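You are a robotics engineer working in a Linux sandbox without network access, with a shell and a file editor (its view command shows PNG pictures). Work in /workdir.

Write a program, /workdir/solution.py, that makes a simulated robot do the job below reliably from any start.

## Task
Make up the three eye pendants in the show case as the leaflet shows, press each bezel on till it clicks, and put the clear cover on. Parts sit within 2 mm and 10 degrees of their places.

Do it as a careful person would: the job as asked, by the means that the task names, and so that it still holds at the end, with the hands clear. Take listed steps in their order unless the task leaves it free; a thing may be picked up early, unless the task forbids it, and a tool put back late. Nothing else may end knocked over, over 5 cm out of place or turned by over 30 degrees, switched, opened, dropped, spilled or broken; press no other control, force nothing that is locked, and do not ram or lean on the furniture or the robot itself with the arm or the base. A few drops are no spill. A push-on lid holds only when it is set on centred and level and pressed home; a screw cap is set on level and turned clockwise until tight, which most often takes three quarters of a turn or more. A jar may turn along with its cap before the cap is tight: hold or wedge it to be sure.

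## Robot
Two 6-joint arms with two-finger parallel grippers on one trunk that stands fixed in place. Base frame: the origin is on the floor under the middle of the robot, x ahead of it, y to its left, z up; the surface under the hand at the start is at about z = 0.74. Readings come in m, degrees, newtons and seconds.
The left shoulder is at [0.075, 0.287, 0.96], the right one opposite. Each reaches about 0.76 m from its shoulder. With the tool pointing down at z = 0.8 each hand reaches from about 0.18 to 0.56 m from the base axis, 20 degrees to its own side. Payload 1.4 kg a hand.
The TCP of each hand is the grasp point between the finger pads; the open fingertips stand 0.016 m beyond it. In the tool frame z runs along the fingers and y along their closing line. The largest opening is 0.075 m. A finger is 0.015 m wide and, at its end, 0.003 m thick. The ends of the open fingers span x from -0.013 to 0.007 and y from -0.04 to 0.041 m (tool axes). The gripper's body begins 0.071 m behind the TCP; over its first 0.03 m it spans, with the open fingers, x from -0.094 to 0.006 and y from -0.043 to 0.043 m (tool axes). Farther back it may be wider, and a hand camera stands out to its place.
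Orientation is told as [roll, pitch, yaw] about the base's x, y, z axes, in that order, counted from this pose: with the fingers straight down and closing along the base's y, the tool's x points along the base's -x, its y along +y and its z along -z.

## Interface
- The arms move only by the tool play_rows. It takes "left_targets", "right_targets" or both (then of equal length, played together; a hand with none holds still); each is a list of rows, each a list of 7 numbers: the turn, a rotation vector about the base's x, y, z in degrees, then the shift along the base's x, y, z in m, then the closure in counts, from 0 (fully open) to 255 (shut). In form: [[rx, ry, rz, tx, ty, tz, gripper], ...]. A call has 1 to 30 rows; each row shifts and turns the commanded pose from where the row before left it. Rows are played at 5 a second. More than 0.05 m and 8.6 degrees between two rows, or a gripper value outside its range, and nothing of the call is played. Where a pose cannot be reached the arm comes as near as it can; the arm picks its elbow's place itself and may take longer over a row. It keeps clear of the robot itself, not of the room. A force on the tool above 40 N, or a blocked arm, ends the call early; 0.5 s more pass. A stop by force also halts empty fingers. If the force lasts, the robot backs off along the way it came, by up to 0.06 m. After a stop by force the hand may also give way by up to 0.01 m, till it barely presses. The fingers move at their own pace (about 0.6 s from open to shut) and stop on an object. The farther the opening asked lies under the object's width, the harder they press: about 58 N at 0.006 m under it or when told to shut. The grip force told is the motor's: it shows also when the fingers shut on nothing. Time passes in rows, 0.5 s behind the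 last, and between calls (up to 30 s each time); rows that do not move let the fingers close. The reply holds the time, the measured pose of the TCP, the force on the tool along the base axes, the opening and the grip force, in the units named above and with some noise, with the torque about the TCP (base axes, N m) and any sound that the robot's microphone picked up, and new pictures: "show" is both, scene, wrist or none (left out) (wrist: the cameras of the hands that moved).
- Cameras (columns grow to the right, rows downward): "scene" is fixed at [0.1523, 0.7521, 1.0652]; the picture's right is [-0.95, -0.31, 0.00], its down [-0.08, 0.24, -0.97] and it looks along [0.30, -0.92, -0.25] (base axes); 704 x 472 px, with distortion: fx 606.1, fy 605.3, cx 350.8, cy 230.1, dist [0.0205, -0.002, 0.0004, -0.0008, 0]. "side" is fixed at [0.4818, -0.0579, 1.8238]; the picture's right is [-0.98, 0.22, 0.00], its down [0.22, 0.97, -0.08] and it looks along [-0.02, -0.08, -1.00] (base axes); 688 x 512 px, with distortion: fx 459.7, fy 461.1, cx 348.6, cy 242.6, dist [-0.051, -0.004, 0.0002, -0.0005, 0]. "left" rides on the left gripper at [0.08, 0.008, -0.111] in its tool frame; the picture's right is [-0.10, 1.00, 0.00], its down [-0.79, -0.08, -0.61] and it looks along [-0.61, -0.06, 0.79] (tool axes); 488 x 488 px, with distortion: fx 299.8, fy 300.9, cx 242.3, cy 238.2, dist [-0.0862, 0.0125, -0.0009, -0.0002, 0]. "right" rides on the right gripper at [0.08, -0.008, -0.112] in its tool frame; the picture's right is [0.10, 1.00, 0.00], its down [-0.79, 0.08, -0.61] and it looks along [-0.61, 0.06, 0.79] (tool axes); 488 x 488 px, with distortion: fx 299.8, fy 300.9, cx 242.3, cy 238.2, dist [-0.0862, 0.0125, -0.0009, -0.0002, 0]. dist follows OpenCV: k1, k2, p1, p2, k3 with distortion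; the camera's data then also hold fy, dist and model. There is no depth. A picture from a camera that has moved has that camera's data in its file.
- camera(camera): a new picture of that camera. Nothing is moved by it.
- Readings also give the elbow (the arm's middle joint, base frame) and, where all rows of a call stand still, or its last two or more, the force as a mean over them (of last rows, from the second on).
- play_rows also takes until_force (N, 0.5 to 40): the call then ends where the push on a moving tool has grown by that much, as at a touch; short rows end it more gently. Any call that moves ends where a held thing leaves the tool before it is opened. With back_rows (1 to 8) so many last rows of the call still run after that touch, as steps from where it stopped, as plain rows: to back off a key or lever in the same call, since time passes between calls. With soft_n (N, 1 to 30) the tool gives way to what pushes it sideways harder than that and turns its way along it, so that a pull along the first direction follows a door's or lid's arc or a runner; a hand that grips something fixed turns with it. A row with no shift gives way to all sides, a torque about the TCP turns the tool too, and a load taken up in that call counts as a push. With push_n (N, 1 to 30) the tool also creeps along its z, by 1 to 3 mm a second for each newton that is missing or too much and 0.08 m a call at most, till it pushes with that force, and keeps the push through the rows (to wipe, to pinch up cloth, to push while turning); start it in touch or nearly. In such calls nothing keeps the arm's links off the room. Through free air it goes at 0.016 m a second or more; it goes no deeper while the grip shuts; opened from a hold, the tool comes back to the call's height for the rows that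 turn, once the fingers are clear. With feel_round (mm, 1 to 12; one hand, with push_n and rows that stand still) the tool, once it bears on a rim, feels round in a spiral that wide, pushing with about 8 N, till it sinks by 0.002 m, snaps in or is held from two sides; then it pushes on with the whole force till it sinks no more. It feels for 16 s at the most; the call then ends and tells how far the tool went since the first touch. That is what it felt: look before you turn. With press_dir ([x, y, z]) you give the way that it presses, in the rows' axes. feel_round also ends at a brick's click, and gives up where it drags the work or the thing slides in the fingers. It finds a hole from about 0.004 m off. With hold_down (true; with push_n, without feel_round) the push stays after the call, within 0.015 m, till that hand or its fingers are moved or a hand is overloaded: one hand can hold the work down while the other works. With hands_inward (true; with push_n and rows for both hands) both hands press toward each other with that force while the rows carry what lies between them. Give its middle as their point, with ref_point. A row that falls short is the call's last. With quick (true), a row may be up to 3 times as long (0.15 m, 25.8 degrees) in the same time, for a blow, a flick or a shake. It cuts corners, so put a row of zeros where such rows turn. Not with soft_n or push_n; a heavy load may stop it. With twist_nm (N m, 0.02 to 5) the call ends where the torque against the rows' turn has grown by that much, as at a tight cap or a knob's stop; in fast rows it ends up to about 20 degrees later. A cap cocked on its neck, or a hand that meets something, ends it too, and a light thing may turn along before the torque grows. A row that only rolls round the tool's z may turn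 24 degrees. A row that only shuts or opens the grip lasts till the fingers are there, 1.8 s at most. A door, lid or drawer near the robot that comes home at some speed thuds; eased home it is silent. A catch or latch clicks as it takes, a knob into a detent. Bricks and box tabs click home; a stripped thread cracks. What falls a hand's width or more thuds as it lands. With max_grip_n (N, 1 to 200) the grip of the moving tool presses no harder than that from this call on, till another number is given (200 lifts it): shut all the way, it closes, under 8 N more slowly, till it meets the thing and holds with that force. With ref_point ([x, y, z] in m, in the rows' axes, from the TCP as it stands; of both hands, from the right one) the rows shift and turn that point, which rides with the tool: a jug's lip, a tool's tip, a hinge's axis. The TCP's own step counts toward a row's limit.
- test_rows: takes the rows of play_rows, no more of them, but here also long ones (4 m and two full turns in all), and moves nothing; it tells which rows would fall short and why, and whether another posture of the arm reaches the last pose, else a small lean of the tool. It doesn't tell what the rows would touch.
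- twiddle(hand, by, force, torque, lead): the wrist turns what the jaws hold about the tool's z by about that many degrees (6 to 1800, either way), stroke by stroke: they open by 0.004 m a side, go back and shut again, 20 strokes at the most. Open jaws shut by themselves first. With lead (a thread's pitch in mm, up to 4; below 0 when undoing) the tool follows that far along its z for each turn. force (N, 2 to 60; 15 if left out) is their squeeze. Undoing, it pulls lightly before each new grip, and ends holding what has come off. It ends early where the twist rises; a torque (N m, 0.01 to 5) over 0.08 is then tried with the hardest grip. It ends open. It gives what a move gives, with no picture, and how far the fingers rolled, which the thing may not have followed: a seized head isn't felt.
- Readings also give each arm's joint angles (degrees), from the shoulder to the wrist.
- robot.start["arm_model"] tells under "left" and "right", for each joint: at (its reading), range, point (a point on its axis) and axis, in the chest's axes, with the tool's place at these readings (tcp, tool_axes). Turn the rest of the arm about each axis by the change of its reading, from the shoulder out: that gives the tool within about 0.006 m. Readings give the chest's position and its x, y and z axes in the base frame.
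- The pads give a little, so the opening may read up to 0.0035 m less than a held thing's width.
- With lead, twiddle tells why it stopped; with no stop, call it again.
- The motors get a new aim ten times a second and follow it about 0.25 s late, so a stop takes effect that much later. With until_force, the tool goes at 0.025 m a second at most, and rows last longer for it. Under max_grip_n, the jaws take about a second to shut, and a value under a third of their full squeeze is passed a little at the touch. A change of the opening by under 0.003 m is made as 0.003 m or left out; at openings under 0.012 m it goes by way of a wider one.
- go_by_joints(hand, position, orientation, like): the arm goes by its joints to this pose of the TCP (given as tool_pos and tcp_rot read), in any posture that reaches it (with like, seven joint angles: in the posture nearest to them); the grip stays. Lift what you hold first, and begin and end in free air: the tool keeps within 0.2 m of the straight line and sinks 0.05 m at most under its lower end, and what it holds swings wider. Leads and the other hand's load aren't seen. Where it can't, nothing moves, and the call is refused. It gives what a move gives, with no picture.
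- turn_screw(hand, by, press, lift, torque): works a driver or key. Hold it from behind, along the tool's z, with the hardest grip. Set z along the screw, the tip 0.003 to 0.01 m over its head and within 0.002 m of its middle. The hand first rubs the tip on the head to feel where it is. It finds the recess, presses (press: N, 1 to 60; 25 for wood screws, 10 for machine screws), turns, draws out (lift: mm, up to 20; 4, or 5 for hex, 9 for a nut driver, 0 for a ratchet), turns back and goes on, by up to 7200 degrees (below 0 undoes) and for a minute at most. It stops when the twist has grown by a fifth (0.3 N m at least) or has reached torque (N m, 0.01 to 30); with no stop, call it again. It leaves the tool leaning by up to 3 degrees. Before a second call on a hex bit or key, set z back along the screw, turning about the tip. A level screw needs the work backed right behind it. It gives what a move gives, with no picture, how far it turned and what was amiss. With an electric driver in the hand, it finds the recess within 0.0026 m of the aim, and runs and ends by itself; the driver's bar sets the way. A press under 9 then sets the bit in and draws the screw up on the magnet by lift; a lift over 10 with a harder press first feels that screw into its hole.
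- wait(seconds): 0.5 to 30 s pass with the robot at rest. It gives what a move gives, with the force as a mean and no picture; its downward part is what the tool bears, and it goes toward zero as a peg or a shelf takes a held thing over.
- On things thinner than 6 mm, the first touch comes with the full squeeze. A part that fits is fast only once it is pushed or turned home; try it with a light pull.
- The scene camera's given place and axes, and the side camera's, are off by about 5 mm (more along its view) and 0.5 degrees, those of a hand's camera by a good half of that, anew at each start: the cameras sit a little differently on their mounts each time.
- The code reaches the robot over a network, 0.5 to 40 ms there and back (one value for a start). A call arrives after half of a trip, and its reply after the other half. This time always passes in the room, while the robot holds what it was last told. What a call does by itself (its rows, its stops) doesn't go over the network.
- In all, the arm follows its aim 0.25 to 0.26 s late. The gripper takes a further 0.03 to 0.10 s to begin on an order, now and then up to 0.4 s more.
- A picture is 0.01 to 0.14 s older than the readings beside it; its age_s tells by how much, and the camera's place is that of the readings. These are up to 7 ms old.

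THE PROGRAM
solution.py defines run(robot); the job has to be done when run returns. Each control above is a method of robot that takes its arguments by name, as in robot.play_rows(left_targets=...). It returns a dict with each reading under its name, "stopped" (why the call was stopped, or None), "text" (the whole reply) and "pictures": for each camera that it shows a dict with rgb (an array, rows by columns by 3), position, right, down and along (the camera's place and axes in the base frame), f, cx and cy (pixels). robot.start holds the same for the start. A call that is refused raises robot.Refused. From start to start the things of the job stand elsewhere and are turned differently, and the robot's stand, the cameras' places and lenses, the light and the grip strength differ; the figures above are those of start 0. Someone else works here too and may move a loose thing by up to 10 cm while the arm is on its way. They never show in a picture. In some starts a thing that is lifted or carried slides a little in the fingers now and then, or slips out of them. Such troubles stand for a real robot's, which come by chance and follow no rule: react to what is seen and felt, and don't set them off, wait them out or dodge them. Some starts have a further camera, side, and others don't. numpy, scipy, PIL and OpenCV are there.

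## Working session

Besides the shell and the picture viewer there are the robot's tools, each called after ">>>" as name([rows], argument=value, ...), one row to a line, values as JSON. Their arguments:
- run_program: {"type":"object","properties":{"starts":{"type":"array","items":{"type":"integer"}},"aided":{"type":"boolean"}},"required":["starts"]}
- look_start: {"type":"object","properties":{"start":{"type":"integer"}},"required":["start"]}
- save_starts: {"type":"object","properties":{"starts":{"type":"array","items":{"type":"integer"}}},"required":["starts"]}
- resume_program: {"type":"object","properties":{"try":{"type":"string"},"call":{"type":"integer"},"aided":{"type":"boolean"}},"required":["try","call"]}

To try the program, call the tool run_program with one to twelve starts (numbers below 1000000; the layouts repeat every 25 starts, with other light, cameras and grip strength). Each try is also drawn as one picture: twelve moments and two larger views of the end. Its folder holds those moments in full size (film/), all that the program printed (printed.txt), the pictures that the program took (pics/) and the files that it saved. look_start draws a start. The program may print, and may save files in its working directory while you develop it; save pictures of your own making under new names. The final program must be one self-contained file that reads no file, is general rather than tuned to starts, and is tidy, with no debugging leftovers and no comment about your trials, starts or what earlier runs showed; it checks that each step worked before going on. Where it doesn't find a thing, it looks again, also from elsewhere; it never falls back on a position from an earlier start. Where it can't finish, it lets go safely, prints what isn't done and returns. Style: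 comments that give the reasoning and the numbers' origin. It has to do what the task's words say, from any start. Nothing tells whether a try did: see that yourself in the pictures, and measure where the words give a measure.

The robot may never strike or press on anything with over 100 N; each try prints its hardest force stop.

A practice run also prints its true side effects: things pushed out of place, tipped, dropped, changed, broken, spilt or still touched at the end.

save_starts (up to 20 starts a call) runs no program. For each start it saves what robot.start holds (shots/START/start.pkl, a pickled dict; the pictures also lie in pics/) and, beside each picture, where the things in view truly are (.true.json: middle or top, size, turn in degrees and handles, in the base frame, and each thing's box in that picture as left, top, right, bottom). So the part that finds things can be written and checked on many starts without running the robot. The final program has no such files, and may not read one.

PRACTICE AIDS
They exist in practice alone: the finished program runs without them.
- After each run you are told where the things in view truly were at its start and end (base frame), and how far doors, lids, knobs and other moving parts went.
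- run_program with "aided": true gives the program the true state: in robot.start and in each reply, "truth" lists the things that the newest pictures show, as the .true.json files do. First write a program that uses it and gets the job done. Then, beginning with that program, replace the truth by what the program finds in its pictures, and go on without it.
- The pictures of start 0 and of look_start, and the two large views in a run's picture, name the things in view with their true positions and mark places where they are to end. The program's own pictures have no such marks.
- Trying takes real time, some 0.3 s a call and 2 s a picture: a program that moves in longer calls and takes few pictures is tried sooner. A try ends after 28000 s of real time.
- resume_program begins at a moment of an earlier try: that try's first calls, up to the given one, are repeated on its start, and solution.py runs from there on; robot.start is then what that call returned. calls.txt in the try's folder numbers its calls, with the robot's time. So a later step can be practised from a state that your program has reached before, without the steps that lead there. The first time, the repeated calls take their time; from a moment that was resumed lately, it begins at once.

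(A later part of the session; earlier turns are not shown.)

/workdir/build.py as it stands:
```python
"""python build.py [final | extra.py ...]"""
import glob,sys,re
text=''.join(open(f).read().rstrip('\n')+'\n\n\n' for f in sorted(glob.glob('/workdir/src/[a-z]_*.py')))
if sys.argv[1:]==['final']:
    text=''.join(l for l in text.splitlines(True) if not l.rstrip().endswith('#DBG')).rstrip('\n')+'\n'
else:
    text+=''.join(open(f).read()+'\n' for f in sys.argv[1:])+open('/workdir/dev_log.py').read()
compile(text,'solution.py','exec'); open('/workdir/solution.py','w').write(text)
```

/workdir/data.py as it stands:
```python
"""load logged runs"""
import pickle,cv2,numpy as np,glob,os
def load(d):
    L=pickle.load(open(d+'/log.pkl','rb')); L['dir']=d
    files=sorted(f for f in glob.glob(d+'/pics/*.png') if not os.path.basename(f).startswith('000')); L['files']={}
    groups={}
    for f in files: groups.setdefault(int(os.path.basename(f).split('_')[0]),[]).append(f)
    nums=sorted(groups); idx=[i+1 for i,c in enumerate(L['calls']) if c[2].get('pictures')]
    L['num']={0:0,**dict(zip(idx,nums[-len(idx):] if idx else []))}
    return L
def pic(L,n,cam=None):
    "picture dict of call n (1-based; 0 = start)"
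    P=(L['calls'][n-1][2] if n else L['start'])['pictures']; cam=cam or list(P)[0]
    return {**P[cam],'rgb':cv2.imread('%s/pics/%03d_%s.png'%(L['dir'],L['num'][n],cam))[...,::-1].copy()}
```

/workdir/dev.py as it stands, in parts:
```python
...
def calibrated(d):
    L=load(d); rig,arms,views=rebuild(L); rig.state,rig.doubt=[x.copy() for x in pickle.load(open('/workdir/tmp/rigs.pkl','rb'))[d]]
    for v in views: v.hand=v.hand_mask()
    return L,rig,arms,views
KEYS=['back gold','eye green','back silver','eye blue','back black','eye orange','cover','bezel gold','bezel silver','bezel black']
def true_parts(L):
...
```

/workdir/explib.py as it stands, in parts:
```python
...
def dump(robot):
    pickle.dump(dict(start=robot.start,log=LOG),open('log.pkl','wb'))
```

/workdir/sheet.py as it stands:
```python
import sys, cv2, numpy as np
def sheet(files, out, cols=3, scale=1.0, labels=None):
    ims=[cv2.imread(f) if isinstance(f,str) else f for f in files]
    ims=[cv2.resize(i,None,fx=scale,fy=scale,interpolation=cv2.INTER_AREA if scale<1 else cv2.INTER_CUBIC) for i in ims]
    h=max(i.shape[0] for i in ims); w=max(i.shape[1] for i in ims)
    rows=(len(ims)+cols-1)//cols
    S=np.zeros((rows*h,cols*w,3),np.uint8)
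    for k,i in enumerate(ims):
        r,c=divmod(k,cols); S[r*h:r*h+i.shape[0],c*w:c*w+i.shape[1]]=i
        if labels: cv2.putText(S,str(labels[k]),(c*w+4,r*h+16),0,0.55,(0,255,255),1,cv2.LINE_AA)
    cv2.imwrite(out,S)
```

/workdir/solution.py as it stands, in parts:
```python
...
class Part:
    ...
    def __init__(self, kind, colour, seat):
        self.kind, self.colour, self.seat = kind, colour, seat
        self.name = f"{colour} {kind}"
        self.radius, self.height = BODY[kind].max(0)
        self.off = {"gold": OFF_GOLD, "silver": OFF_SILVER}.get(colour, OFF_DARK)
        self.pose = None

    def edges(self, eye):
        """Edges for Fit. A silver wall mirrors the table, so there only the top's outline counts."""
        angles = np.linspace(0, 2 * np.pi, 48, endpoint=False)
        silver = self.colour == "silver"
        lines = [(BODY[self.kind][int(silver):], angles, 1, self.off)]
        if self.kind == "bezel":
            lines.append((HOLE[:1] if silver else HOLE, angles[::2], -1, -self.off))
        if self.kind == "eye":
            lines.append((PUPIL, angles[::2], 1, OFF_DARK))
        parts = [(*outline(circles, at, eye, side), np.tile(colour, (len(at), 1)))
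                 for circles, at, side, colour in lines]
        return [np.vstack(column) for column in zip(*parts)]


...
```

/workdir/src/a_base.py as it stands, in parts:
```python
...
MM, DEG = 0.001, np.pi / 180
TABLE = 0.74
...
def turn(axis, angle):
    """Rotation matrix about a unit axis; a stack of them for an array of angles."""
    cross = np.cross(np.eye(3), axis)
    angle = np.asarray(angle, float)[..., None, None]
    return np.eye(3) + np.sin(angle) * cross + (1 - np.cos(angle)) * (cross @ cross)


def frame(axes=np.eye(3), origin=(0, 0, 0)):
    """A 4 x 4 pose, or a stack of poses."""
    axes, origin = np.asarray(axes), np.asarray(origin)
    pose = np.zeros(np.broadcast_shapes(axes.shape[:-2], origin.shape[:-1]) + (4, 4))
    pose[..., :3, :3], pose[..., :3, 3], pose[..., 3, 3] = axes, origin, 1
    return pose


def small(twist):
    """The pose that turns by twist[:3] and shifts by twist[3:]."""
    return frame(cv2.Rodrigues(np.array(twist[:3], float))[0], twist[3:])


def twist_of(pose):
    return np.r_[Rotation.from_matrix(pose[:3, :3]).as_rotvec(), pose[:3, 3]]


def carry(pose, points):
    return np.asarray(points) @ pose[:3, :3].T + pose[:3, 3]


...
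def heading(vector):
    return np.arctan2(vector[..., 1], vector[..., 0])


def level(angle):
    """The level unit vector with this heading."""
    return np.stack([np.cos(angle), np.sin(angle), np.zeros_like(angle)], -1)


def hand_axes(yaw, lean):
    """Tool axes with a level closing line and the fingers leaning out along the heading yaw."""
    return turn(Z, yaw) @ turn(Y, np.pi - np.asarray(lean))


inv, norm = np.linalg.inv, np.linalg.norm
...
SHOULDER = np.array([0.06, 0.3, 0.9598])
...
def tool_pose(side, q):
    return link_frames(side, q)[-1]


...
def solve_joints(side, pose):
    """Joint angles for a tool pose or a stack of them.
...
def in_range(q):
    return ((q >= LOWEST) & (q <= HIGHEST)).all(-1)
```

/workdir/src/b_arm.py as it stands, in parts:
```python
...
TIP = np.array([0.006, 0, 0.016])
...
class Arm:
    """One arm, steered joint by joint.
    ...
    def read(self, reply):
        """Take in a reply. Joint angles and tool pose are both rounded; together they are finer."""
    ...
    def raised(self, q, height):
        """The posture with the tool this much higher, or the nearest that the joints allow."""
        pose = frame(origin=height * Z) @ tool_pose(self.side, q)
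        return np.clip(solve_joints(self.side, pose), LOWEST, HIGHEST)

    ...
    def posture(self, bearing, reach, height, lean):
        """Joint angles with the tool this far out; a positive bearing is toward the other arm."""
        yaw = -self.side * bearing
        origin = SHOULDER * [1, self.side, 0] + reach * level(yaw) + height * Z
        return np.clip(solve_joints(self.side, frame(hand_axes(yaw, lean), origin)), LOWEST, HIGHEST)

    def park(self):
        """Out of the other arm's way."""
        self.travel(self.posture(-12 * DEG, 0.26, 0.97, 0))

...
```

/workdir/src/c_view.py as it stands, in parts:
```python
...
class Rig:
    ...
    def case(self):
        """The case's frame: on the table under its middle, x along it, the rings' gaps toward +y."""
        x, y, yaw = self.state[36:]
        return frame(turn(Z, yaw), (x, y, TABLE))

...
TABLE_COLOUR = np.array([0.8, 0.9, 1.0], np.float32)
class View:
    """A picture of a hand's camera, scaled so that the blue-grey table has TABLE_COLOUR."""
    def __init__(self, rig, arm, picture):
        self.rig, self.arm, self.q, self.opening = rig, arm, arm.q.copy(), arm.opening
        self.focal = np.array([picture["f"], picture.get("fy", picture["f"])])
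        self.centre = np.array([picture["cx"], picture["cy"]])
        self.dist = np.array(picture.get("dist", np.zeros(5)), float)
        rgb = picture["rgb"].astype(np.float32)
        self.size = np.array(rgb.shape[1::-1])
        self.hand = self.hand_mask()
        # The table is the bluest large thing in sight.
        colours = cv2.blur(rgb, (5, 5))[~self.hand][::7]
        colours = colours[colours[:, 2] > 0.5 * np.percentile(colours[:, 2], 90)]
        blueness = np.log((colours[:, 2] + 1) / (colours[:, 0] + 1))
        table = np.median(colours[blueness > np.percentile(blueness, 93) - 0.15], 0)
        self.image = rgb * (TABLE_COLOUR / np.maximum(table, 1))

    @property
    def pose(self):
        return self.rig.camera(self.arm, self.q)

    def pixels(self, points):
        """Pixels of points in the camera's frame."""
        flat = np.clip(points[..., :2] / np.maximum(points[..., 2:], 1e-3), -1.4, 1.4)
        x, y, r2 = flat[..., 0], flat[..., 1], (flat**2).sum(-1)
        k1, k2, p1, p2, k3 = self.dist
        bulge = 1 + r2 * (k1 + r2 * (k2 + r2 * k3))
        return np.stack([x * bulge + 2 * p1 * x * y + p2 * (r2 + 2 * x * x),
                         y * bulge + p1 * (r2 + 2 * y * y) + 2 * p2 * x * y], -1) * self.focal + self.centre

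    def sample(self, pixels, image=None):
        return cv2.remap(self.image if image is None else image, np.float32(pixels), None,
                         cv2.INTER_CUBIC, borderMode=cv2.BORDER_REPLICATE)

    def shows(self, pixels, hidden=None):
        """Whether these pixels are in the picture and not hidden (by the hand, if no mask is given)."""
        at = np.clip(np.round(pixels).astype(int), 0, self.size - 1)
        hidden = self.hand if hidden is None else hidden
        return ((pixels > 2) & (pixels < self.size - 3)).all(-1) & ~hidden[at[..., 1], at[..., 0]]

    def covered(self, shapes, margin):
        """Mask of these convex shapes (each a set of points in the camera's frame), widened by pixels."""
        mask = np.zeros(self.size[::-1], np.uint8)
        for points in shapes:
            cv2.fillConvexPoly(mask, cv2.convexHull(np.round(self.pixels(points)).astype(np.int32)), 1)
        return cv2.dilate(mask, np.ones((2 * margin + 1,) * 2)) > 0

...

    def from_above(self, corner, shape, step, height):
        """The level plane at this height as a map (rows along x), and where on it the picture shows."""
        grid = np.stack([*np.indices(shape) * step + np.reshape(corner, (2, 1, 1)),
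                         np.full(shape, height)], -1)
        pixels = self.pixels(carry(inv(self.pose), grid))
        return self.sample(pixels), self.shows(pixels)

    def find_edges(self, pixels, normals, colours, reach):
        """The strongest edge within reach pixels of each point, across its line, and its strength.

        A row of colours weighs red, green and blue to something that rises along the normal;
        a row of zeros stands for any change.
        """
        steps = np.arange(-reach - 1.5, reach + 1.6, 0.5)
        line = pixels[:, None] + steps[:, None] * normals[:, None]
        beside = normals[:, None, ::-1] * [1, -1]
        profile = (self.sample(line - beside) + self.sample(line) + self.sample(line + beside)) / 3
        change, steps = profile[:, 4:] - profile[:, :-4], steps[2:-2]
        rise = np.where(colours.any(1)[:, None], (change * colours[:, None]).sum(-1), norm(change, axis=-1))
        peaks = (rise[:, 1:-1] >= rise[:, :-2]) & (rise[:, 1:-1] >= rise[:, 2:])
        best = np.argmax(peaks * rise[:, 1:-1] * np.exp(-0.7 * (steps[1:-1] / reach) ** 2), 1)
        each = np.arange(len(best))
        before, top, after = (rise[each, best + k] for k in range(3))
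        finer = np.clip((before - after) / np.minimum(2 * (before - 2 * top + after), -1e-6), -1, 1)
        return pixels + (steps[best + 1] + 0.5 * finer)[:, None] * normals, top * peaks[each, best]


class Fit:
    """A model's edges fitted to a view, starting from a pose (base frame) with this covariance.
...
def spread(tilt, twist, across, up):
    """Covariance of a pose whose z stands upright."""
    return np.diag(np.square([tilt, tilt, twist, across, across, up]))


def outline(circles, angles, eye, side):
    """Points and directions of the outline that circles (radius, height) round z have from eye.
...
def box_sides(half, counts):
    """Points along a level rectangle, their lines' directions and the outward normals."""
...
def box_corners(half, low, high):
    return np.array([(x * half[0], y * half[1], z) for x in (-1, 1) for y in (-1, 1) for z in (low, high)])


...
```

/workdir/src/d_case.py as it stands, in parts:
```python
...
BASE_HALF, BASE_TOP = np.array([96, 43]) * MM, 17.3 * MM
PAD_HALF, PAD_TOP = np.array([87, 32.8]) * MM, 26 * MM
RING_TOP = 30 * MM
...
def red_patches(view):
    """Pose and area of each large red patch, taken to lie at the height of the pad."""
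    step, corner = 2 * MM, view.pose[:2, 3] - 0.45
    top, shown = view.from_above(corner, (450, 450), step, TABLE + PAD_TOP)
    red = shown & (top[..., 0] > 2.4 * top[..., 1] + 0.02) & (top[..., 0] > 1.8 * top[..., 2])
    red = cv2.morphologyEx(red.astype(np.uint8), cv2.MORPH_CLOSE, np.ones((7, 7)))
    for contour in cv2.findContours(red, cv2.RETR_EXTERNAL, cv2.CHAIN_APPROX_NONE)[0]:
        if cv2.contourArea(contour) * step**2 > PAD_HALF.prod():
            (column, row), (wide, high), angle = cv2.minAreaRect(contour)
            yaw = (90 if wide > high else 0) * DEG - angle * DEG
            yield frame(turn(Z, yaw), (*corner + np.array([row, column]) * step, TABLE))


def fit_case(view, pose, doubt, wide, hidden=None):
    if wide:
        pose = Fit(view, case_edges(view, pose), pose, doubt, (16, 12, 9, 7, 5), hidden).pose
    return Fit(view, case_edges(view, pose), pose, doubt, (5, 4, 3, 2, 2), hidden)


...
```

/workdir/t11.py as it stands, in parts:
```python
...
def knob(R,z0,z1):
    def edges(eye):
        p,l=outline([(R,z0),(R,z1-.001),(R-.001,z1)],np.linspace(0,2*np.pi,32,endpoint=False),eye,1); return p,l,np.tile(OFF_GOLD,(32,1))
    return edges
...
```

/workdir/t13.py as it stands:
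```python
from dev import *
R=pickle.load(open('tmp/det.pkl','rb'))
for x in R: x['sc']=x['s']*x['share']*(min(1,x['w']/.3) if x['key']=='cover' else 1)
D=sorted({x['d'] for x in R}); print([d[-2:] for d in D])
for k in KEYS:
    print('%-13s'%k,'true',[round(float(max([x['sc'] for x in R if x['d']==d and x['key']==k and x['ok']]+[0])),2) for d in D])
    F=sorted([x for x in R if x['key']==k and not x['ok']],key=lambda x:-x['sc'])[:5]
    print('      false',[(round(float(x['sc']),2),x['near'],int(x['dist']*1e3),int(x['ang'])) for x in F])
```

View /workdir/tmp/s.png

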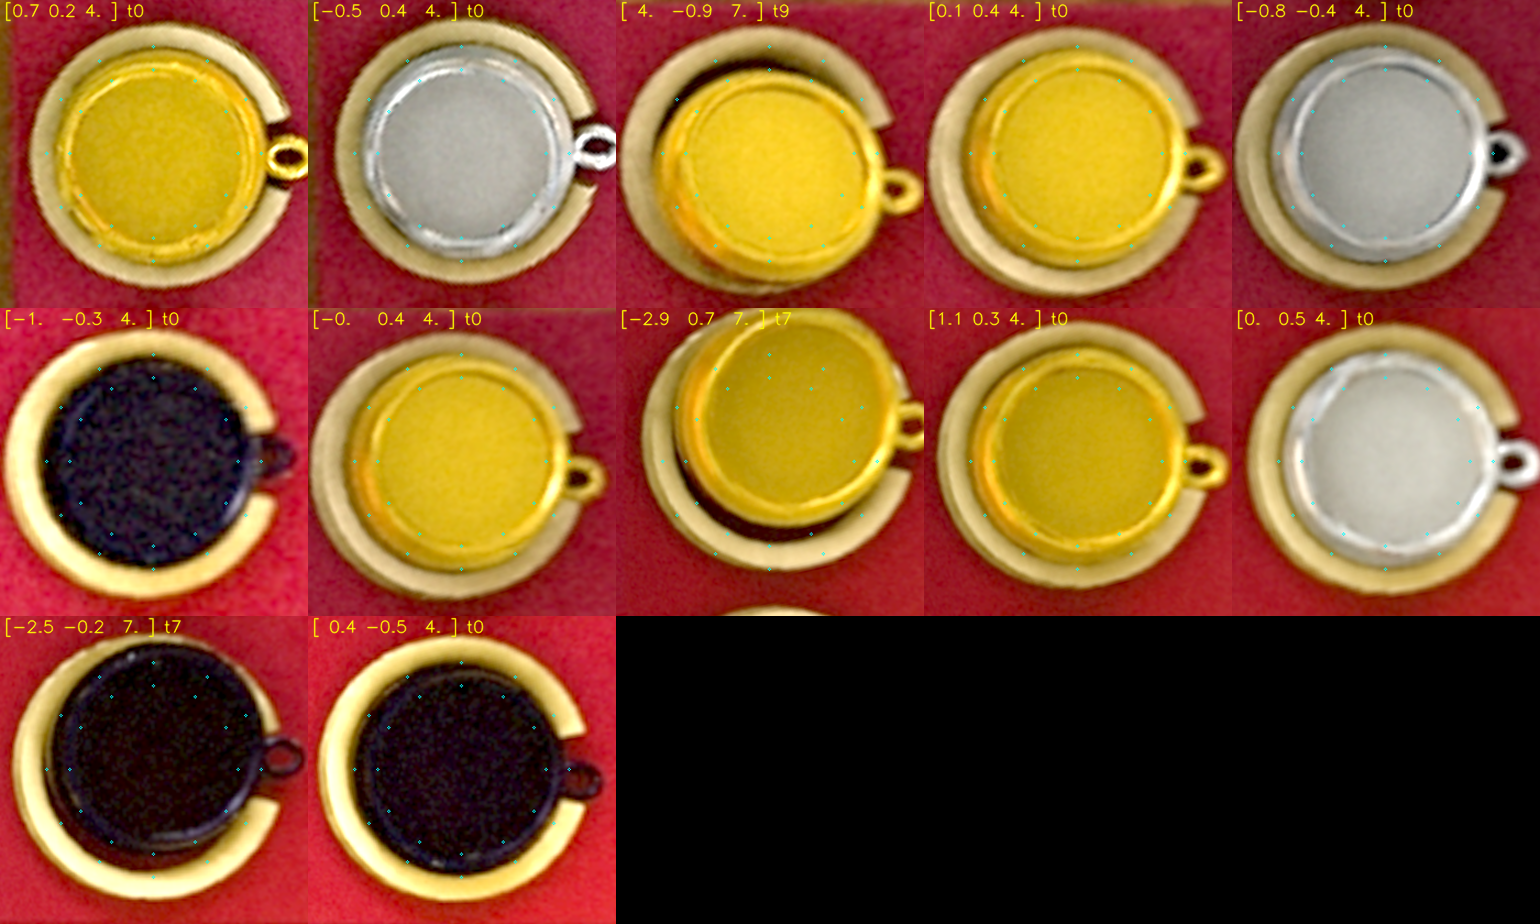

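```bash
cd /workdir
python - <<'E'
s=open('src/c_view.py').read()
old=s[s.index('    def from_above(self'):s.index('    def find_edges(self')]
new='''    def from_above(self, plane, shape, step):
        """Pixels of a grid on this plane's x and y, with the plane's origin in its middle."""
        rows, columns = [(np.arange(count) - count // 2) * step for count in shape]
        seen = inv(self.pose) @ plane
        return np.float32(self.pixels(
            seen[:3, 3] + rows[:, None, None] * seen[:3, 0] + columns[:, None] * seen[:3, 1]))

'''
s=s.replace(old,new)
s=s.replace('''        self.image = rgb * (TABLE_COLOUR / np.maximum(table, 1))
''','''        self.image = rgb * (TABLE_COLOUR / np.maximum(table, 1))
        # Colour limits lie round the colours measured in many lights.
        red, green, blue = np.moveaxis(np.maximum(cv2.GaussianBlur(self.image, None, 0.6), 0.004), -1, 0)
        blueness = np.log(blue / red)
        around = cv2.medianBlur(np.uint8(np.clip(blueness + 0.5, 0, 1)[::4, ::4] * 255), 41) / 255 - 0.5
        grey = (blueness > -0.3) & (red > 0.3)
        self.has = {
            "table": (blueness > -0.08) & (blueness < 0.6) & (green < 1.1 * blue) & (blue > 0.3),
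            "red": (red > 2.4 * green + 0.02) & (red > 1.8 * blue),
            "gold": (green > 0.62 * red) & (green < 0.92 * red) & (blue < 0.36 * red) & (red > 0.2),
            "grey": grey,
            "silver": grey & (cv2.resize(around, rgb.shape[1::-1]) - blueness > 0.08),
            "black": (np.maximum(red, blue) < 0.25) & (red < 2 * blue + 0.03),
            "green": (green > 1.15 * red) & (green > 1.15 * blue) & (green > 0.1),
            "blue": (blue > 1.75 * red) & (blue > 0.2),
            "orange": (green > 0.35 * red) & (green < 0.85 * red) & (blue < 0.32 * red) & (red > 0.25)}
''')
s=s.replace('''        return cv2.remap(self.image if image is None else image, np.float32(pixels), None,
                         cv2.INTER_CUBIC, borderMode=cv2.BORDER_REPLICATE)
''','''        return cv2.remap(self.image if image is None else image, np.float32(pixels), None,
                         cv2.INTER_CUBIC, borderMode=cv2.BORDER_REPLICATE)

    def share(self, pixels, mask):
        """A mask's value at these pixels, from 0 to 1; 0 where the picture does not show them."""
        return cv2.remap(np.float32(mask & ~self.hand), np.float32(pixels), None, cv2.INTER_LINEAR)
''')
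s=s.replace('''        flat = np.clip(points[..., :2] / np.maximum(points[..., 2:], 1e-3), -1.4, 1.4)''','''        flat = np.clip(points[..., :2] / np.maximum(points[..., 2:], 1e-3), -1.4, 1.4)''')
open('src/c_view.py','w').write(s)
s=open('src/d_case.py').read()
old=s[s.index('    step, corner = 2 * MM'):s.index('def fit_case')]
new='''    step, plane = 2 * MM, frame(origin=(*view.pose[:2, 3], TABLE + PAD_TOP))
    red = np.uint8(view.share(view.from_above(plane, (450, 450), step), view.has["red"]) > 0.5)
    red = cv2.morphologyEx(red, cv2.MORPH_CLOSE, np.ones((7, 7)))
    for contour in cv2.findContours(red, cv2.RETR_EXTERNAL, cv2.CHAIN_APPROX_NONE)[0]:
        if cv2.contourArea(contour) * step**2 > PAD_HALF.prod():
            (column, row), (wide, high), angle = cv2.minAreaRect(contour)
            yaw = (90 if wide > high else 0) * DEG - angle * DEG
            yield plane @ frame(turn(Z, yaw), ((row - 225) * step, (column - 225) * step, -PAD_TOP))


'''
s=s.replace(old,new)
open('src/d_case.py','w').write(s)
E
cat > src/e_parts.py <<'E'
# ---------------------------------------------------------------- the parts

# Profiles as circles (radius, height), measured in close pictures. The cover's is that of its knob.
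DOME = [(17.5 * np.sin(a), 17.5 * np.cos(a) - 5.5) for a in np.linspace(59, 0, 10) * DEG]
BODY = {"back": np.array([(19.5, 0), (19.5, 4.7), (17.5, 7.3), (16.5, 8.5)]) * MM,
        "eye": np.array([(15, 0), *DOME]) * MM,
        "bezel": np.array([(20.5, 0), (20.5, 7.9), (19.5, 9.4)]) * MM,
        "cover": np.array([(7.2, 42.5), (7.2, 51), (6.2, 52)]) * MM}
PUPIL = np.array([(5.5, 11.2)]) * MM
HOLE = np.array([(14.1, 9.2), (18.6, 0)]) * MM
LUG, LUG_RADIUS = np.array([0, 24, 2.5]) * MM, 4.4 * MM
COVER_HALF, COVER_TOP = np.array([91, 37]) * MM, 34 * MM
# Height of each kind's underside when it is in its place in the case.
HOME = {"back": PAD_TOP, "eye": 32 * MM, "bezel": 31.5 * MM, "cover": BASE_TOP}
# Weights of red, green and blue for something that rises from a thing of this kind to the table.
OFF_DARK, OFF_GOLD, OFF_SILVER, OFF_CLEAR = np.array(
    [(0.33, 0.33, 0.33), (-0.4, 0, 0.5), (-1.6, 0, 1.1), (1.5, 0.5, 0)])
ROUND = np.linspace(0, 2 * np.pi, 48, endpoint=False)


class Part:
    """A back, an eye, a bezel or the cover.

    Its frame is in the middle of its underside; a back's lug is at +y, the cover is long along x.
    """

    def __init__(self, kind, colour, seat=(0, 0)):
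        self.kind, self.colour = kind, colour
        self.name = "cover" if kind == "cover" else f"{colour} {kind}"
        self.radius, self.height = BODY[kind].max(0)
        self.off = {"gold": OFF_GOLD, "silver": OFF_SILVER}.get(colour, OFF_DARK)
        self.home = frame(origin=(*seat[:2], HOME[kind]))       # in the case's frame
        self.pose = None            # in the base frame, while it is loose and its place is known
        self.perched = False        # it lies on or against something, not flat on the table
        self.seated = False

    def shape(self, margin=0):
        """Points whose hull holds the part; for the cover, its knob."""
        return np.vstack([level(ROUND[::2]) * (radius + margin) + height * Z
                          for radius, height in BODY[self.kind][[0, 1, -2, -1]]])

    def round_edges(self, eye):
        """Edges for Fit. A silver wall mirrors the table, so there only the top's outline counts."""
        silver = self.colour == "silver"
        lines = [(BODY[self.kind][int(silver):], ROUND, 1, self.off)]
        if self.kind == "bezel":
            lines.append((HOLE[:1] if silver else HOLE, ROUND[::2], -1, -self.off))
        if self.kind == "eye":
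            lines.append((PUPIL, ROUND[::2], 1, OFF_DARK))
        parts = [(*outline(circles, at, eye, side), np.tile(colour, (len(at), 1)))
                 for circles, at, side, colour in lines]
        return [np.vstack(column) for column in zip(*parts)]

    def lug_edges(self, eye):
        angles = np.linspace(-15, 195, 16) * DEG
        return LUG + LUG_RADIUS * level(angles), level(angles + np.pi / 2), self.off

    def edges(self, eye):
        edges = self.round_edges(eye)
        if self.kind == "cover":
            edges = [np.vstack(pair) for pair in zip(edges, wall_edges(eye))]
        return edges


def wall_edges(eye):
    """Each sheet of the cover darkens the table a little: its outline, and where its long walls end."""
    points, lines, out = box_sides(COVER_HALF, (30, 12))
    facing = (((eye - points) * out).sum(1) > 0)[:, None]
    inner = np.abs(points[:, 0]) < COVER_HALF[0] - 0.02
    ends = points + np.where(facing, COVER_TOP * Z, -2 * MM * out)
    return (np.vstack([points + ~facing * COVER_TOP * Z, ends[inner]]), np.vstack([lines, lines[inner]]),
            np.outer(np.repeat([1, -1], [len(points), inner.sum()]), OFF_CLEAR))


def any_colour(edges):
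    """The same edges for any background."""
    def plain(eye):
        points, lines, colours = edges(eye)
        return points, lines, 0 * colours
    return plain


def square(half, step):
    steps = np.arange(-round(half / step), round(half / step) + 1) * step
    return np.array([(x, y, 0) for x in steps for y in steps])


def search(view, edges, poses, shifts=np.zeros((1, 3))):
    """Of these poses and shifts (their own axes), the one at which the edges show best; and how well, up to 1."""
    best, camera = (-2, None), inv(view.pose)
    for pose in poses:
        seen = camera @ pose
        points, lines, colours = edges(inv(seen)[:3, 3])
        points = points + shifts[:, None]
        pixels = view.pixels(carry(seen, points))
        along = view.pixels(carry(seen, points + 1e-4 * lines)) - pixels
        normals = along[..., ::-1] * [-1, 1] / (norm(along, axis=-1)[..., None] + 1e-12)
        change = view.sample(pixels + 1.2 * normals) - view.sample(pixels - 1.2 * normals)
        rise = (change * colours).sum(-1) if np.any(colours) else 0.5 * norm(change, axis=-1)
        scores = (np.tanh(rise / 0.15) * view.shows(pixels)).mean(1)
        if scores.max() > best[0]:
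            best = scores.max(), pose @ frame(origin=shifts[scores.argmax()])
    return best[::-1]


def turned(pose, half, step):
    return pose @ frame(turn(Z, np.arange(-half, half + step / 2, step)))


def tilt_of(pose):
    return np.arccos(np.clip(pose[2, 2], -1, 1))


def upright(pose):
    return frame(turn(Z, heading(pose[:3, 0])), pose[:3, 3])


def along_sight(view, pose, height, above=0):
    """The pose moved to this height, so that its point that far above the origin stays on its pixel."""
    ray = pose[:3, 3] + above * Z - view.pose[:3, 3]
    return frame(origin=ray * (height - pose[2, 3]) / min(ray[2], -0.02)) @ pose


# ---------------------------------------------------------------- finding the parts

# Seen from above (radii): the middle of a part, the band that has its colour, and a band beside it.
BANDS = {"back": ((0, 9), (13, 18), (25, 30)), "bezel": ((0, 8), (15, 19), (25, 30)),
         "eye": ((0, 3), (7, 12), (20, 25)), "cover": ((0, 3), (3, 6), (12, 17))}


def band_mean(image, band, step):
    size = int(band[1] * MM / step) + 1
    radius = norm(np.indices((2 * size + 1,) * 2) - size, axis=0) * step / MM
    kernel = np.float32((radius >= band[0]) & (radius <= band[1]))
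    return cv2.filter2D(image, -1, kernel / kernel.sum())


def over_case(rig, pose):
    return (np.abs(carry(inv(rig.case), pose[:3, 3])[:2]) < BASE_HALF).all()


def colour_of(view, part):
    """Where the picture has the part's colour. On the case, all that is grey is silver."""
    if part.colour != "silver":
        return view.has[part.colour]
    top = box_corners(BASE_HALF - 4 * MM, BASE_TOP, BASE_TOP)
    return view.has["silver"] | view.has["grey"] & view.covered([carry(inv(view.pose) @ view.rig.case, top)], 0)


def sightings(view, part, hidden):
    """Where the view shows something like the part: (score up to 1, pose, view) for each place."""
    step, middle = 2 * MM, part.height - 4 * MM
    plane = frame(origin=(*view.pose[:2, 3], TABLE + middle))
    pixels = view.from_above(plane, (360, 360), step)
    colour = view.share(pixels, colour_of(view, part) & ~hidden)
    inside, top, beside = [band_mean(colour, band, step) for band in BANDS[part.kind]]
    match = top - beside - 0.5 * (inside if part.kind in ("eye", "bezel") else 1 - inside)
    table = band_mean(view.share(pixels, view.has["table"]), (26, 46), step)
    for _ in range(4):
        row, column = np.unravel_index(match.argmax(), match.shape)
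        strength = match[row, column]
        if strength < 0.25:
            return
        match[max(row - 10, 0):row + 11, max(column - 10, 0):column + 11] = 0
        pose, edges = plane @ frame(origin=((row - 180) * step, (column - 180) * step, -middle)), part.round_edges
        on_case = along_sight(view, pose, TABLE + RING_TOP, middle)
        if over_case(view.rig, on_case) and part.kind != "cover":
            pose, edges = on_case, any_colour(edges)
        elif table[row, column] < 0.15:
            continue        # a picture on a leaflet has no table round it
        pose, _ = search(view, edges, [pose], square(6 * MM, MM))
        fit = Fit(view, edges, pose, spread(DEG, 1e-3, 3 * MM, 2 * MM), (2, 1.5, 1.5))
        # An iris fades toward its rim, so it matches less well than an even colour.
        score, pose = min(1, strength / (0.5 if part.kind == "eye" else 0.9)) * fit.share, upright(fit.pose)
        if part.kind == "cover":
            pose, walls = search(view, wall_edges, turned(pose, 90 * DEG, 2 * DEG))
            score *= min(1, walls / 0.3)
        yield score * min(1, 0.25 / norm(fit.seen[:3, 3])) ** 0.25, pose, view


def fit_perched(view, part, pose):
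    """Fit a part that may lie tilted and raised."""
    tilts = [small((*tilt[:2], 0, 0, 0, 0)) for tilt in square(30 * DEG, 10 * DEG) if norm(tilt) < 35 * DEG]
    pivot = frame(origin=2.5 * MM * Z)
    poses = [along_sight(view, upright(pose), pose[2, 3] + up, 5 * MM) @ pivot @ tilt @ inv(pivot)
             for up in (0, 10 * MM) for tilt in tilts]
    edges = part.edges if part.kind == "eye" else any_colour(part.edges)
    pose, _ = search(view, edges, poses, square(5 * MM, MM))
    return Fit(view, edges, pose, spread(8 * DEG, 1e-3, 4 * MM, 7 * MM), (3, 2, 1.5, 1.5))


def table_round(view, part, pose):
    """The share of a narrow band round the part that shows bare table."""
    seen = inv(view.pose) @ pose
    points, _ = outline(BODY[part.kind], ROUND, inv(seen)[:3, 3], 1)
    pixels = view.pixels(carry(seen, points + level(ROUND) * np.array([3, 5])[:, None, None] * MM))
    return view.share(pixels, view.has["table"] & ~view.has["silver"]).sum() / max(view.shows(pixels).sum(), 1)
E
cat > t12.py <<'E'
from dev import *
import time
PARTS=[Part(*(k.split()+['gold'])[:2]) for k in KEYS]
R=[];t0=time.time()
for d in sorted(glob.glob('runs/012_*')):
    L,rig,arms,V=calibrated(d); T=true_parts(L)
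    for v in V:
        for key,part in zip(KEYS,PARTS):
            for sc,pose,_ in sightings(v,part,v.hand):
                p=pose[:3,3]; near=min(T,key=lambda k:norm((T[k]['centre']-p)[:2])); dist=norm((T[near]['centre']-p)[:2]); ok=norm((T[key]['centre']-p)[:2])<.032
                ray=p-v.pose[:3,3]
                R.append(dict(d=d,n=v.n,key=key,ok=ok,near=near if dist<.1 else '-',dist=dist,sc=sc,p=p,rng=norm(ray),ang=np.arccos(-ray[2]/norm(ray))/DEG))
                if ok and part.kind=='eye' and norm(ray)<.3 and R[-1]['ang']<45 and sc>.3:
                    f=fit_perched(v,part,pose); t=T[key]
                    R[-1]['perch']='%s %s true t%d z%d | t%d z%.1f sh %.2f table %.2f ang %d'%(d[-2:],key,t['tilt'],t['centre'][2]*1e3-746,tilt_of(f.pose)/DEG,(f.pose[2,3]-TABLE)*1e3,f.share,table_round(v,part,f.pose),R[-1]['ang'])
print(time.time()-t0); pickle.dump(R,open('tmp/det.pkl','wb'))
E
sed -i '/^for x in R: x/d' t13.py; echo "print(*[x['perch'] for x in R if 'perch' in x],sep='\n')" >> t13.py; python t12.py; python t13.py
```

```text
81.24793648719788
['10', '13', '14', '19', '20', '22', '27', 't3', '32', '41']
back gold     true [0.93, 0.9, 0.91, 0.91, 0.71, 0.89, 0.97, 0.49, 0.94, 0.89]
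      false [(0.36, 'bezel gold', 7, 64), (0.34, 'bezel gold', 7, 62), (0.33, 'bezel gold', 9, 27), (0.32, 'bezel gold', 9, 62), (0.3, 'bezel gold', 4, 39)]
eye green     true [0.92, 0.89, 0.83, 0.89, 0.48, 0.74, 0.91, 0.89, 0.98, 0.63]
      false [(0.53, '-', 280, 55), (0.39, '-', 520, 57), (0.37, '-', 537, 55), (0.33, '-', 271, 51), (0.33, '-', 425, 57)]
back silver   true [0.78, 0.91, 0.84, 0.88, 0.8, 0.76, 0.86, 0.72, 0.88, 0.86]
      false [(0.73, 'bezel silver', 3, 35), (0.72, 'bezel silver', 12, 44), (0.65, 'bezel silver', 13, 43), (0.64, 'bezel silver', 14, 23), (0.62, 'bezel silver', 13, 43)]
eye blue      true [0.76, 0.98, 0.81, 0.41, 0.82, 0.91, 0.94, 0.89, 0.46, 0.76]
      false [(0.36, 'bezel black', 12, 50), (0.35, 'bezel silver', 5, 18), (0.33, 'bezel black', 9, 42), (0.3, 'bezel silver', 8, 35), (0.29, 'bezel silver', 19, 55)]
back black    true [0.9, 0.92, 0.9, 0.77, 0.6, 0.41, 0.87, 0.94, 0.87, 0.92]
      false [(0.46, 'bezel black', 7, 51), (0.45, 'bezel black', 6, 20), (0.38, 'bezel black', 5, 47), (0.35, 'bezel black', 7, 48), (0.35, 'bezel black', 4, 57)]
eye orange    true [0.58, 0.83, 0.88, 0.91, 0.42, 0.91, 0.91, 0.9, 0.91, 0.93]
      false [(0.56, 'back gold', 5, 58), (0.54, 'back gold', 6, 51), (0.52, 'back gold', 9, 38), (0.51, 'case', 92, 28), (0.5, 'bezel gold', 9, 37)]
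cover         true [0.89, 0.91, 0.92, 0.91, 0.91, 0.91, 0.94, 0.89, 0.95, 0.91]
      false [(0.31, '-', 175, 53), (0.3, 'case', 93, 47), (0.28, 'eye orange', 68, 46), (0.27, 'back gold', 52, 46), (0.22, '-', 204, 54)]
bezel gold    true [0.78, 0.87, 0.82, 0.87, 0.91, 0.87, 0.84, 0.69, 0.84, 0.8]
      false [(0.3, 'back gold', 4, 38), (0.26, 'back gold', 10, 43), (0.25, 'back gold', 13, 51), (0.24, 'back gold', 14, 29), (0.24, 'back gold', 18, 27)]
bezel silver  true [0.91, 0.9, 0.74, 0.89, 0.45, 0.75, 0.83, 0.69, 0.87, 0.91]
      false [(0.47, 'bezel gold', 8, 47), (0.38, 'bezel gold', 9, 60), (0.37, 'bezel gold', 12, 52), (0.37, 'bezel gold', 6, 57), (0.35, 'bezel gold', 6, 50)]
bezel black   true [0.65, 0.91, 0.85, 0.87, 0.87, 0.85, 0.82, 0.56, 0.85, 0.89]
      false [(0.41, 'eye green', 9, 20), (0.37, 'back black', 14, 11), (0.31, 'back black', 9, 36), (0.3, 'back black', 9, 58), (0.3, 'back black', 17, 29)]
13 eye blue true t0 z0 | t2 z1.2 sh 1.00 table 1.06 ang 31
13 eye blue true t0 z0 | t2 z0.1 sh 0.90 table 0.95 ang 44
20 eye orange true t28 z6 | t31 z9.3 sh 0.56 table 0.71 ang 30
t3 eye green true t0 z0 | t2 z0.1 sh 0.81 table 1.00 ang 40
32 eye green true t0 z0 | t16 z-0.1 sh 0.56 table 1.00 ang 43
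41 eye orange true t0 z0 | t2 z-0.3 sh 0.82 table 1.04 ang 39
```

```bash
cd /workdir
python - <<'E'
from dev import *
R=pickle.load(open('tmp/det.pkl','rb'))
for x in R:
    if not x['ok'] and x['near'] in KEYS and x['dist']<.02 and x['sc']>.4:
        t=max([y['sc'] for y in R if y['d']==x['d'] and y['n']==x['n'] and y['key']==x['near'] and y['ok']]+[0])
        if t<x['sc']+.15: print(x['d'][-2:],x['n'],x['key'],'at',x['near'],'%.2f vs %.2f'%(x['sc'],t),int(x['ang']),round(x['rng'],2))
E
```

```text
10 14 eye orange at back gold 0.54 vs 0.00 51 0.54
10 25 eye orange at bezel gold 0.50 vs 0.00 37 0.39
14 25 back silver at bezel silver 0.64 vs 0.42 23 0.34
20 23 bezel silver at bezel gold 0.47 vs 0.00 47 0.5
20 33 back silver at bezel silver 0.46 vs 0.23 33 0.41
22 25 back silver at bezel silver 0.65 vs 0.55 43 0.44
22 27 back silver at bezel silver 0.72 vs 0.49 44 0.37
27 29 eye orange at back gold 0.48 vs 0.00 30 0.31
t3 25 back silver at bezel silver 0.73 vs 0.36 35 0.39
t3 31 back silver at bezel silver 0.58 vs 0.65 33 0.37
t3 31 eye orange at back gold 0.52 vs 0.00 38 0.4
t3 33 back silver at bezel silver 0.62 vs 0.69 43 0.47
32 23 back silver at bezel silver 0.49 vs 0.40 23 0.37
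32 35 eye orange at back gold 0.48 vs 0.00 42 0.27
41 20 eye orange at back gold 0.56 vs 0.00 58 0.37
```

```bash
cd /workdir && python - <<'E'
s=open('src/e_parts.py').read()
s=s.replace('''    match = top - beside''','''    if part.colour == "silver":
        # The table is grey, too, in a silver bezel's hole, but darker than the silver.
        bright = [band_mean(view.sample(pixels)[..., 0], band, step) for band in BANDS[part.kind][:2]]
        inside *= np.clip((bright[0] / np.maximum(bright[1], 0.01) - 0.8) / 0.15, 0, 1)
    match = top - beside''')
open('src/e_parts.py','w').write(s)
s=open('src/c_view.py').read()
s=s.replace("(green > 0.35 * red) & (green < 0.85 * red) & (blue < 0.32 * red) & (red > 0.25)","(green > 0.35 * red) & (green < 0.76 * red) & (blue < 0.32 * red) & (red > 0.25)")
open('src/c_view.py','w').write(s)
E
python t12.py; python t13.py | grep -A1 -E "silver|orange" | head -12; python - <<'E'
from dev import *
R=pickle.load(open('tmp/det.pkl','rb'))
for x in R:
    if not x['ok'] and x['near'] in KEYS and x['dist']<.02 and x['sc']>.4:
        t=max([y['sc'] for y in R if y['d']==x['d'] and y['n']==x['n'] and y['key']==x['near'] and y['ok']]+[0])
        if t<x['sc']+.15: print(x['d'][-2:],x['n'],x['key'],'at',x['near'],'%.2f vs %.2f'%(x['sc'],t),int(x['ang']),round(x['rng'],2))
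E
```

```text
121.07622218132019
back silver   true [0.78, 0.91, 0.84, 0.88, 0.8, 0.76, 0.86, 0.72, 0.88, 0.86]
      false [(0.51, 'bezel silver', 3, 35), (0.49, 'bezel silver', 12, 44), (0.48, 'bezel silver', 13, 43), (0.48, 'bezel silver', 14, 23), (0.44, 'bezel silver', 9, 33)]
eye blue      true [0.76, 0.98, 0.81, 0.41, 0.82, 0.91, 0.94, 0.89, 0.46, 0.76]
      false [(0.36, 'bezel black', 12, 50), (0.35, 'bezel silver', 5, 18), (0.33, 'bezel black', 9, 42), (0.3, 'bezel silver', 8, 35), (0.29, 'bezel silver', 19, 55)]
back black    true [0.9, 0.92, 0.9, 0.77, 0.6, 0.41, 0.87, 0.94, 0.87, 0.92]
--
eye orange    true [0.58, 0.83, 0.88, 0.91, 0.42, 0.91, 0.91, 0.9, 0.91, 0.93]
      false [(0.56, 'back gold', 5, 58), (0.51, 'case', 92, 28), (0.51, 'case', 54, 61), (0.49, 'bezel gold', 13, 63), (0.46, 'case', 95, 25)]
--
      false [(0.31, '-', 175, 53), (0.3, 'case', 93, 47), (0.28, 'eye orange', 68, 46), (0.27, 'back gold', 52, 46), (0.22, '-', 204, 54)]
bezel gold    true [0.78, 0.87, 0.82, 0.87, 0.91, 0.87, 0.84, 0.69, 0.84, 0.8]
--
20 23 bezel silver at bezel gold 0.47 vs 0.00 47 0.5
22 18 eye orange at bezel gold 0.49 vs 0.54 63 0.39
t3 25 back silver at bezel silver 0.51 vs 0.54 35 0.39
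41 20 eye orange at back gold 0.56 vs 0.00 58 0.37
```

```bash
cd /workdir && sed -i 's/^        yield score \* min(1, 0.25/        yield score * (0.8 if over_case(view.rig, pose) else 1) * min(1, 0.25/' src/e_parts.py && cat > e11.py <<'E'
def run(robot):
    arms=[Arm(robot,n) for n in('left','right')]
    for a in arms: a.park()
    rng=np.random.default_rng(0); R=[]
    while len(R)<700:
        a=arms[len(R)%2]; p=np.array([rng.uniform(.22,.42),-a.side*rng.uniform(-.5,.25),TABLE+rng.choice([0,0.03,.08,.2])])
        az=heading(p-SHOULDER*[1,a.side,1]); A=hand_axes(az+rng.uniform(-100,100)*DEG,rng.uniform(-10,45)*DEG); P=frame(A,p-A@TIP); q=solve_joints(a.side,P)
        if not in_range(q): continue
        c=tool_pose(a.side,a.aim); row=[*twist_of(P@inv(c))[:3]/DEG,*(P-c)[:3,3],0]
        r=robot.robot.test_rows(**{a.name+'_targets':[row]}); R.append((a.side,q,r['text']))
    pickle.dump(R,open('body.pkl','wb'))
E
python build.py e11.py
```

```text
(no output)
```

>>> run_program(starts=[9], aided=true)

```text
start 9: the program ran to its end; ended at 13 s after 702 calls; force stops 0; side effects: none; picture: runs/016_start9/film.png
truly, at the start (base frame, m): show case middle [0.377, 0.059, 0.755], turned 103.0 degrees; locket back middle [0.452, -0.114, 0.744], turned 102.0 degrees; locket eye middle [0.372, 0.327, 0.746], turned 29.0 degrees; locket back middle [0.499, -0.23, 0.744], turned 13.0 degrees; locket eye middle [0.381, 0.234, 0.746], turned -145.0 degrees; locket back middle [0.524, -0.013, 0.744], turned -49.0 degrees; locket eye middle [0.529, 0.147, 0.746], turned -50.0 degrees; case cover middle [0.676, 0.368, 0.766], turned 122.0 degrees; snap bezel middle [0.566, -0.189, 0.745], turned 78.0 degrees; snap bezel middle [0.264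, -0.02, 0.745], turned 137.0 degrees; snap bezel middle [0.502, -0.347, 0.745], turned -146.0 degrees; drying board middle [0.46, 0.285, 0.747], turned -90.0 degrees
truly, at the end (base frame, m): show case middle [0.377, 0.059, 0.755], turned 103.0 degrees; locket back middle [0.452, -0.114, 0.744], turned 102.0 degrees; locket eye middle [0.372, 0.327, 0.746], turned 29.0 degrees; locket back middle [0.499, -0.23, 0.744], turned 13.0 degrees; locket eye middle [0.381, 0.234, 0.746], turned -145.0 degrees; locket back middle [0.524, -0.013, 0.744], turned -49.0 degrees; locket eye middle [0.529, 0.147, 0.746], turned -50.0 degrees; case cover middle [0.676, 0.368, 0.766], turned 122.0 degrees; snap bezel middle [0.566, -0.189, 0.745], turned 78.0 degrees; snap bezel middle [0.264, -0.02, 0.745], turned 137.0 degrees; snap bezel middle [0.502, -0.347, 0.745], turned -146.0 degrees; drying board middle [0.46, 0.285, 0.747], turned -90.0 degrees; clay horn middle [0.45, 0.53, 0.76], turned -90.0 degrees; clay horn middle [0.508, 0.53, 0.76], turned -90.0 degrees; clay horn middle [0.566, 0.53, 0.76], turned -90.0 degrees; dragon eye middle [0.45, 0.655, 0.75], turned -65.0 degrees
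```

```bash
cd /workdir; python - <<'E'
from dev import *
import re,collections
R=pickle.load(open('runs/016_start9/body.pkl','rb'))
C=collections.Counter(re.sub(r'[-\d.]+','#',t)[:230] for s,q,t in R)
for k,n in C.most_common(6): print(n,repr(k))
bad=np.array(['body' in t or 'other arm' in t or 'itself' in t for s,q,t in R])
cam=np.array([carry(tool_pose(s,q),[.09,0,-.111])*[1,-s,1] for s,q,t in R]); tip=np.array([carry(tool_pose(s,q),TIP)*[1,-s,1] for s,q,t in R]); Q=np.array([q for s,q,t in R])/DEG
im=np.full((500,1400,3),255,np.uint8)
for c,t,b in zip(cam,tip,bad):
    col=(0,0,255) if b else (0,170,0)
    cv2.circle(im,(int((c[1]+.6)*800),int((.55-c[0])*1000)),3,col,-1 if c[2]<.93 else 1)
    cv2.circle(im,(700+int((t[1]+.6)*800),int((.55-t[0])*1000)),3,col,-1 if t[2]<.85 else 1)
for x in(.1,.2,.3): cv2.line(im,(0,int((.55-x)*1000)),(1400,int((.55-x)*1000)),(180,180,180))
for y in(-.3,0,.2):
    for o in(0,700): cv2.line(im,(o+int((y+.6)*800),0),(o+int((y+.6)*800),500),(180,180,180))
cv2.imwrite('tmp/s.png',im); print(bad.sum())
E
```

```text
654 'every row is in reach'
23 "right hand would fall short: row # (row #: the arm would meet the robot's body; short by # m and # degrees; no clear posture reaches the last pose from here; it does with the tool turned by [#, #, #] degrees about the base axes)"
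20 "left hand would fall short: row # (row #: the arm would meet the robot's body; short by # m and # degrees; no clear posture reaches the last pose from here; it does with the tool turned by [#, #, #] degrees about the base axes)"
1 "right hand would fall short: row # (row #: the arm would meet the robot's body; short by # m and # degrees; no clear posture reaches the last pose from here)"
1 "right hand would fall short: row # (row #: the arm would meet the robot's body; short by # m and # degrees; another posture of the arm reaches the last pose)"
1 "left hand would fall short: row # (row #: the arm would meet the robot's body; short by # m and # degrees; no clear posture reaches the last pose from here)"
46
```

View /workdir/tmp/s.png

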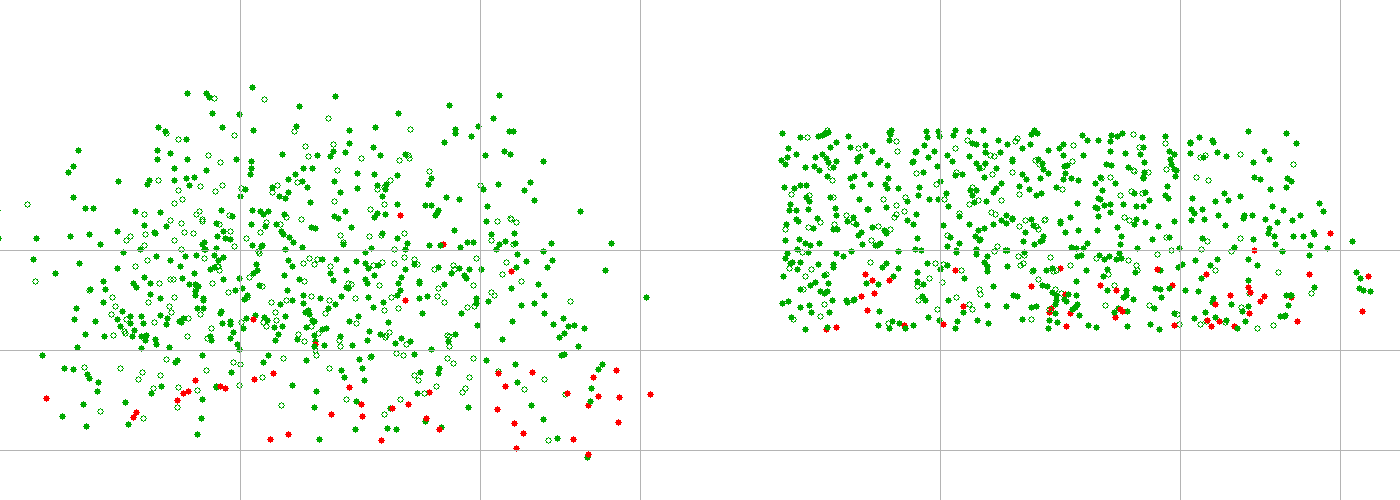

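```bash
cd /workdir && python - <<'E'
from dev import *
R=pickle.load(open('runs/016_start9/body.pkl','rb'))
bad=np.array(['body' in t for s,q,t in R])
cam=np.array([carry(tool_pose(s,q),[.09,0,-.111])*[1,-s,1] for s,q,t in R]); wr=np.array([carry(tool_pose(s,q),[-.044,0,-.166])*[1,-s,1] for s,q,t in R]); Q=np.array([q for s,q,t in R])/DEG
for i in np.nonzero(bad&(cam[:,0]>.175))[0]: print(cam[i],wr[i],Q[i].round())
for cx,wx in((.19,.17),(.195,.18),(.2,.2),(.2,.22)):
    rule=(cam[:,0]<cx)|(wr[:,0]<wx); print(cx,wx,(bad&~rule).sum(),(~bad&rule).sum())
E
```

```text
[0.18 0.07 0.83] [0.28 0.09 0.93] [-60.  48.  89.  29. -16. -46.]
[ 0.33 -0.1   0.79] [ 0.28 -0.05  0.92] [ 49.  34. 119.  28. -37. -91.]
[ 0.18 -0.26  0.83] [ 0.22 -0.19  0.95] [ 34.  -0. 160. -10. -11. -18.]
[0.28 0.04 0.88] [0.22 0.16 0.92] [-71.  65.  59.  61.  -5.  45.]
[ 0.31 -0.05  0.84] [0.23 0.03 0.93] [ 63.  37. 109.  29. -16. -70.]
[ 0.21 -0.21  0.8 ] [ 0.22 -0.29  0.92] [  5.   6. 163.   9.  34.  87.]
[0.18 0.02 0.84] [ 0.28 -0.03  0.93] [-51.  33. 115.  28. -15. -77.]
[0.18 0.17 0.8 ] [0.26 0.18 0.92] [-67.  65.  57.  40. -27. -55.]
[ 0.23 -0.28  0.8 ] [ 0.23 -0.2   0.92] [ 30.  10. 159.  -7. -31. -58.]
[ 0.25 -0.09  0.82] [0.23 0.   0.93] [ 60.  32. 120.   8. -15. -36.]
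0.19 0.17 6 89
0.195 0.18 6 102
0.2 0.2 6 108
0.2 0.22 4 114
```

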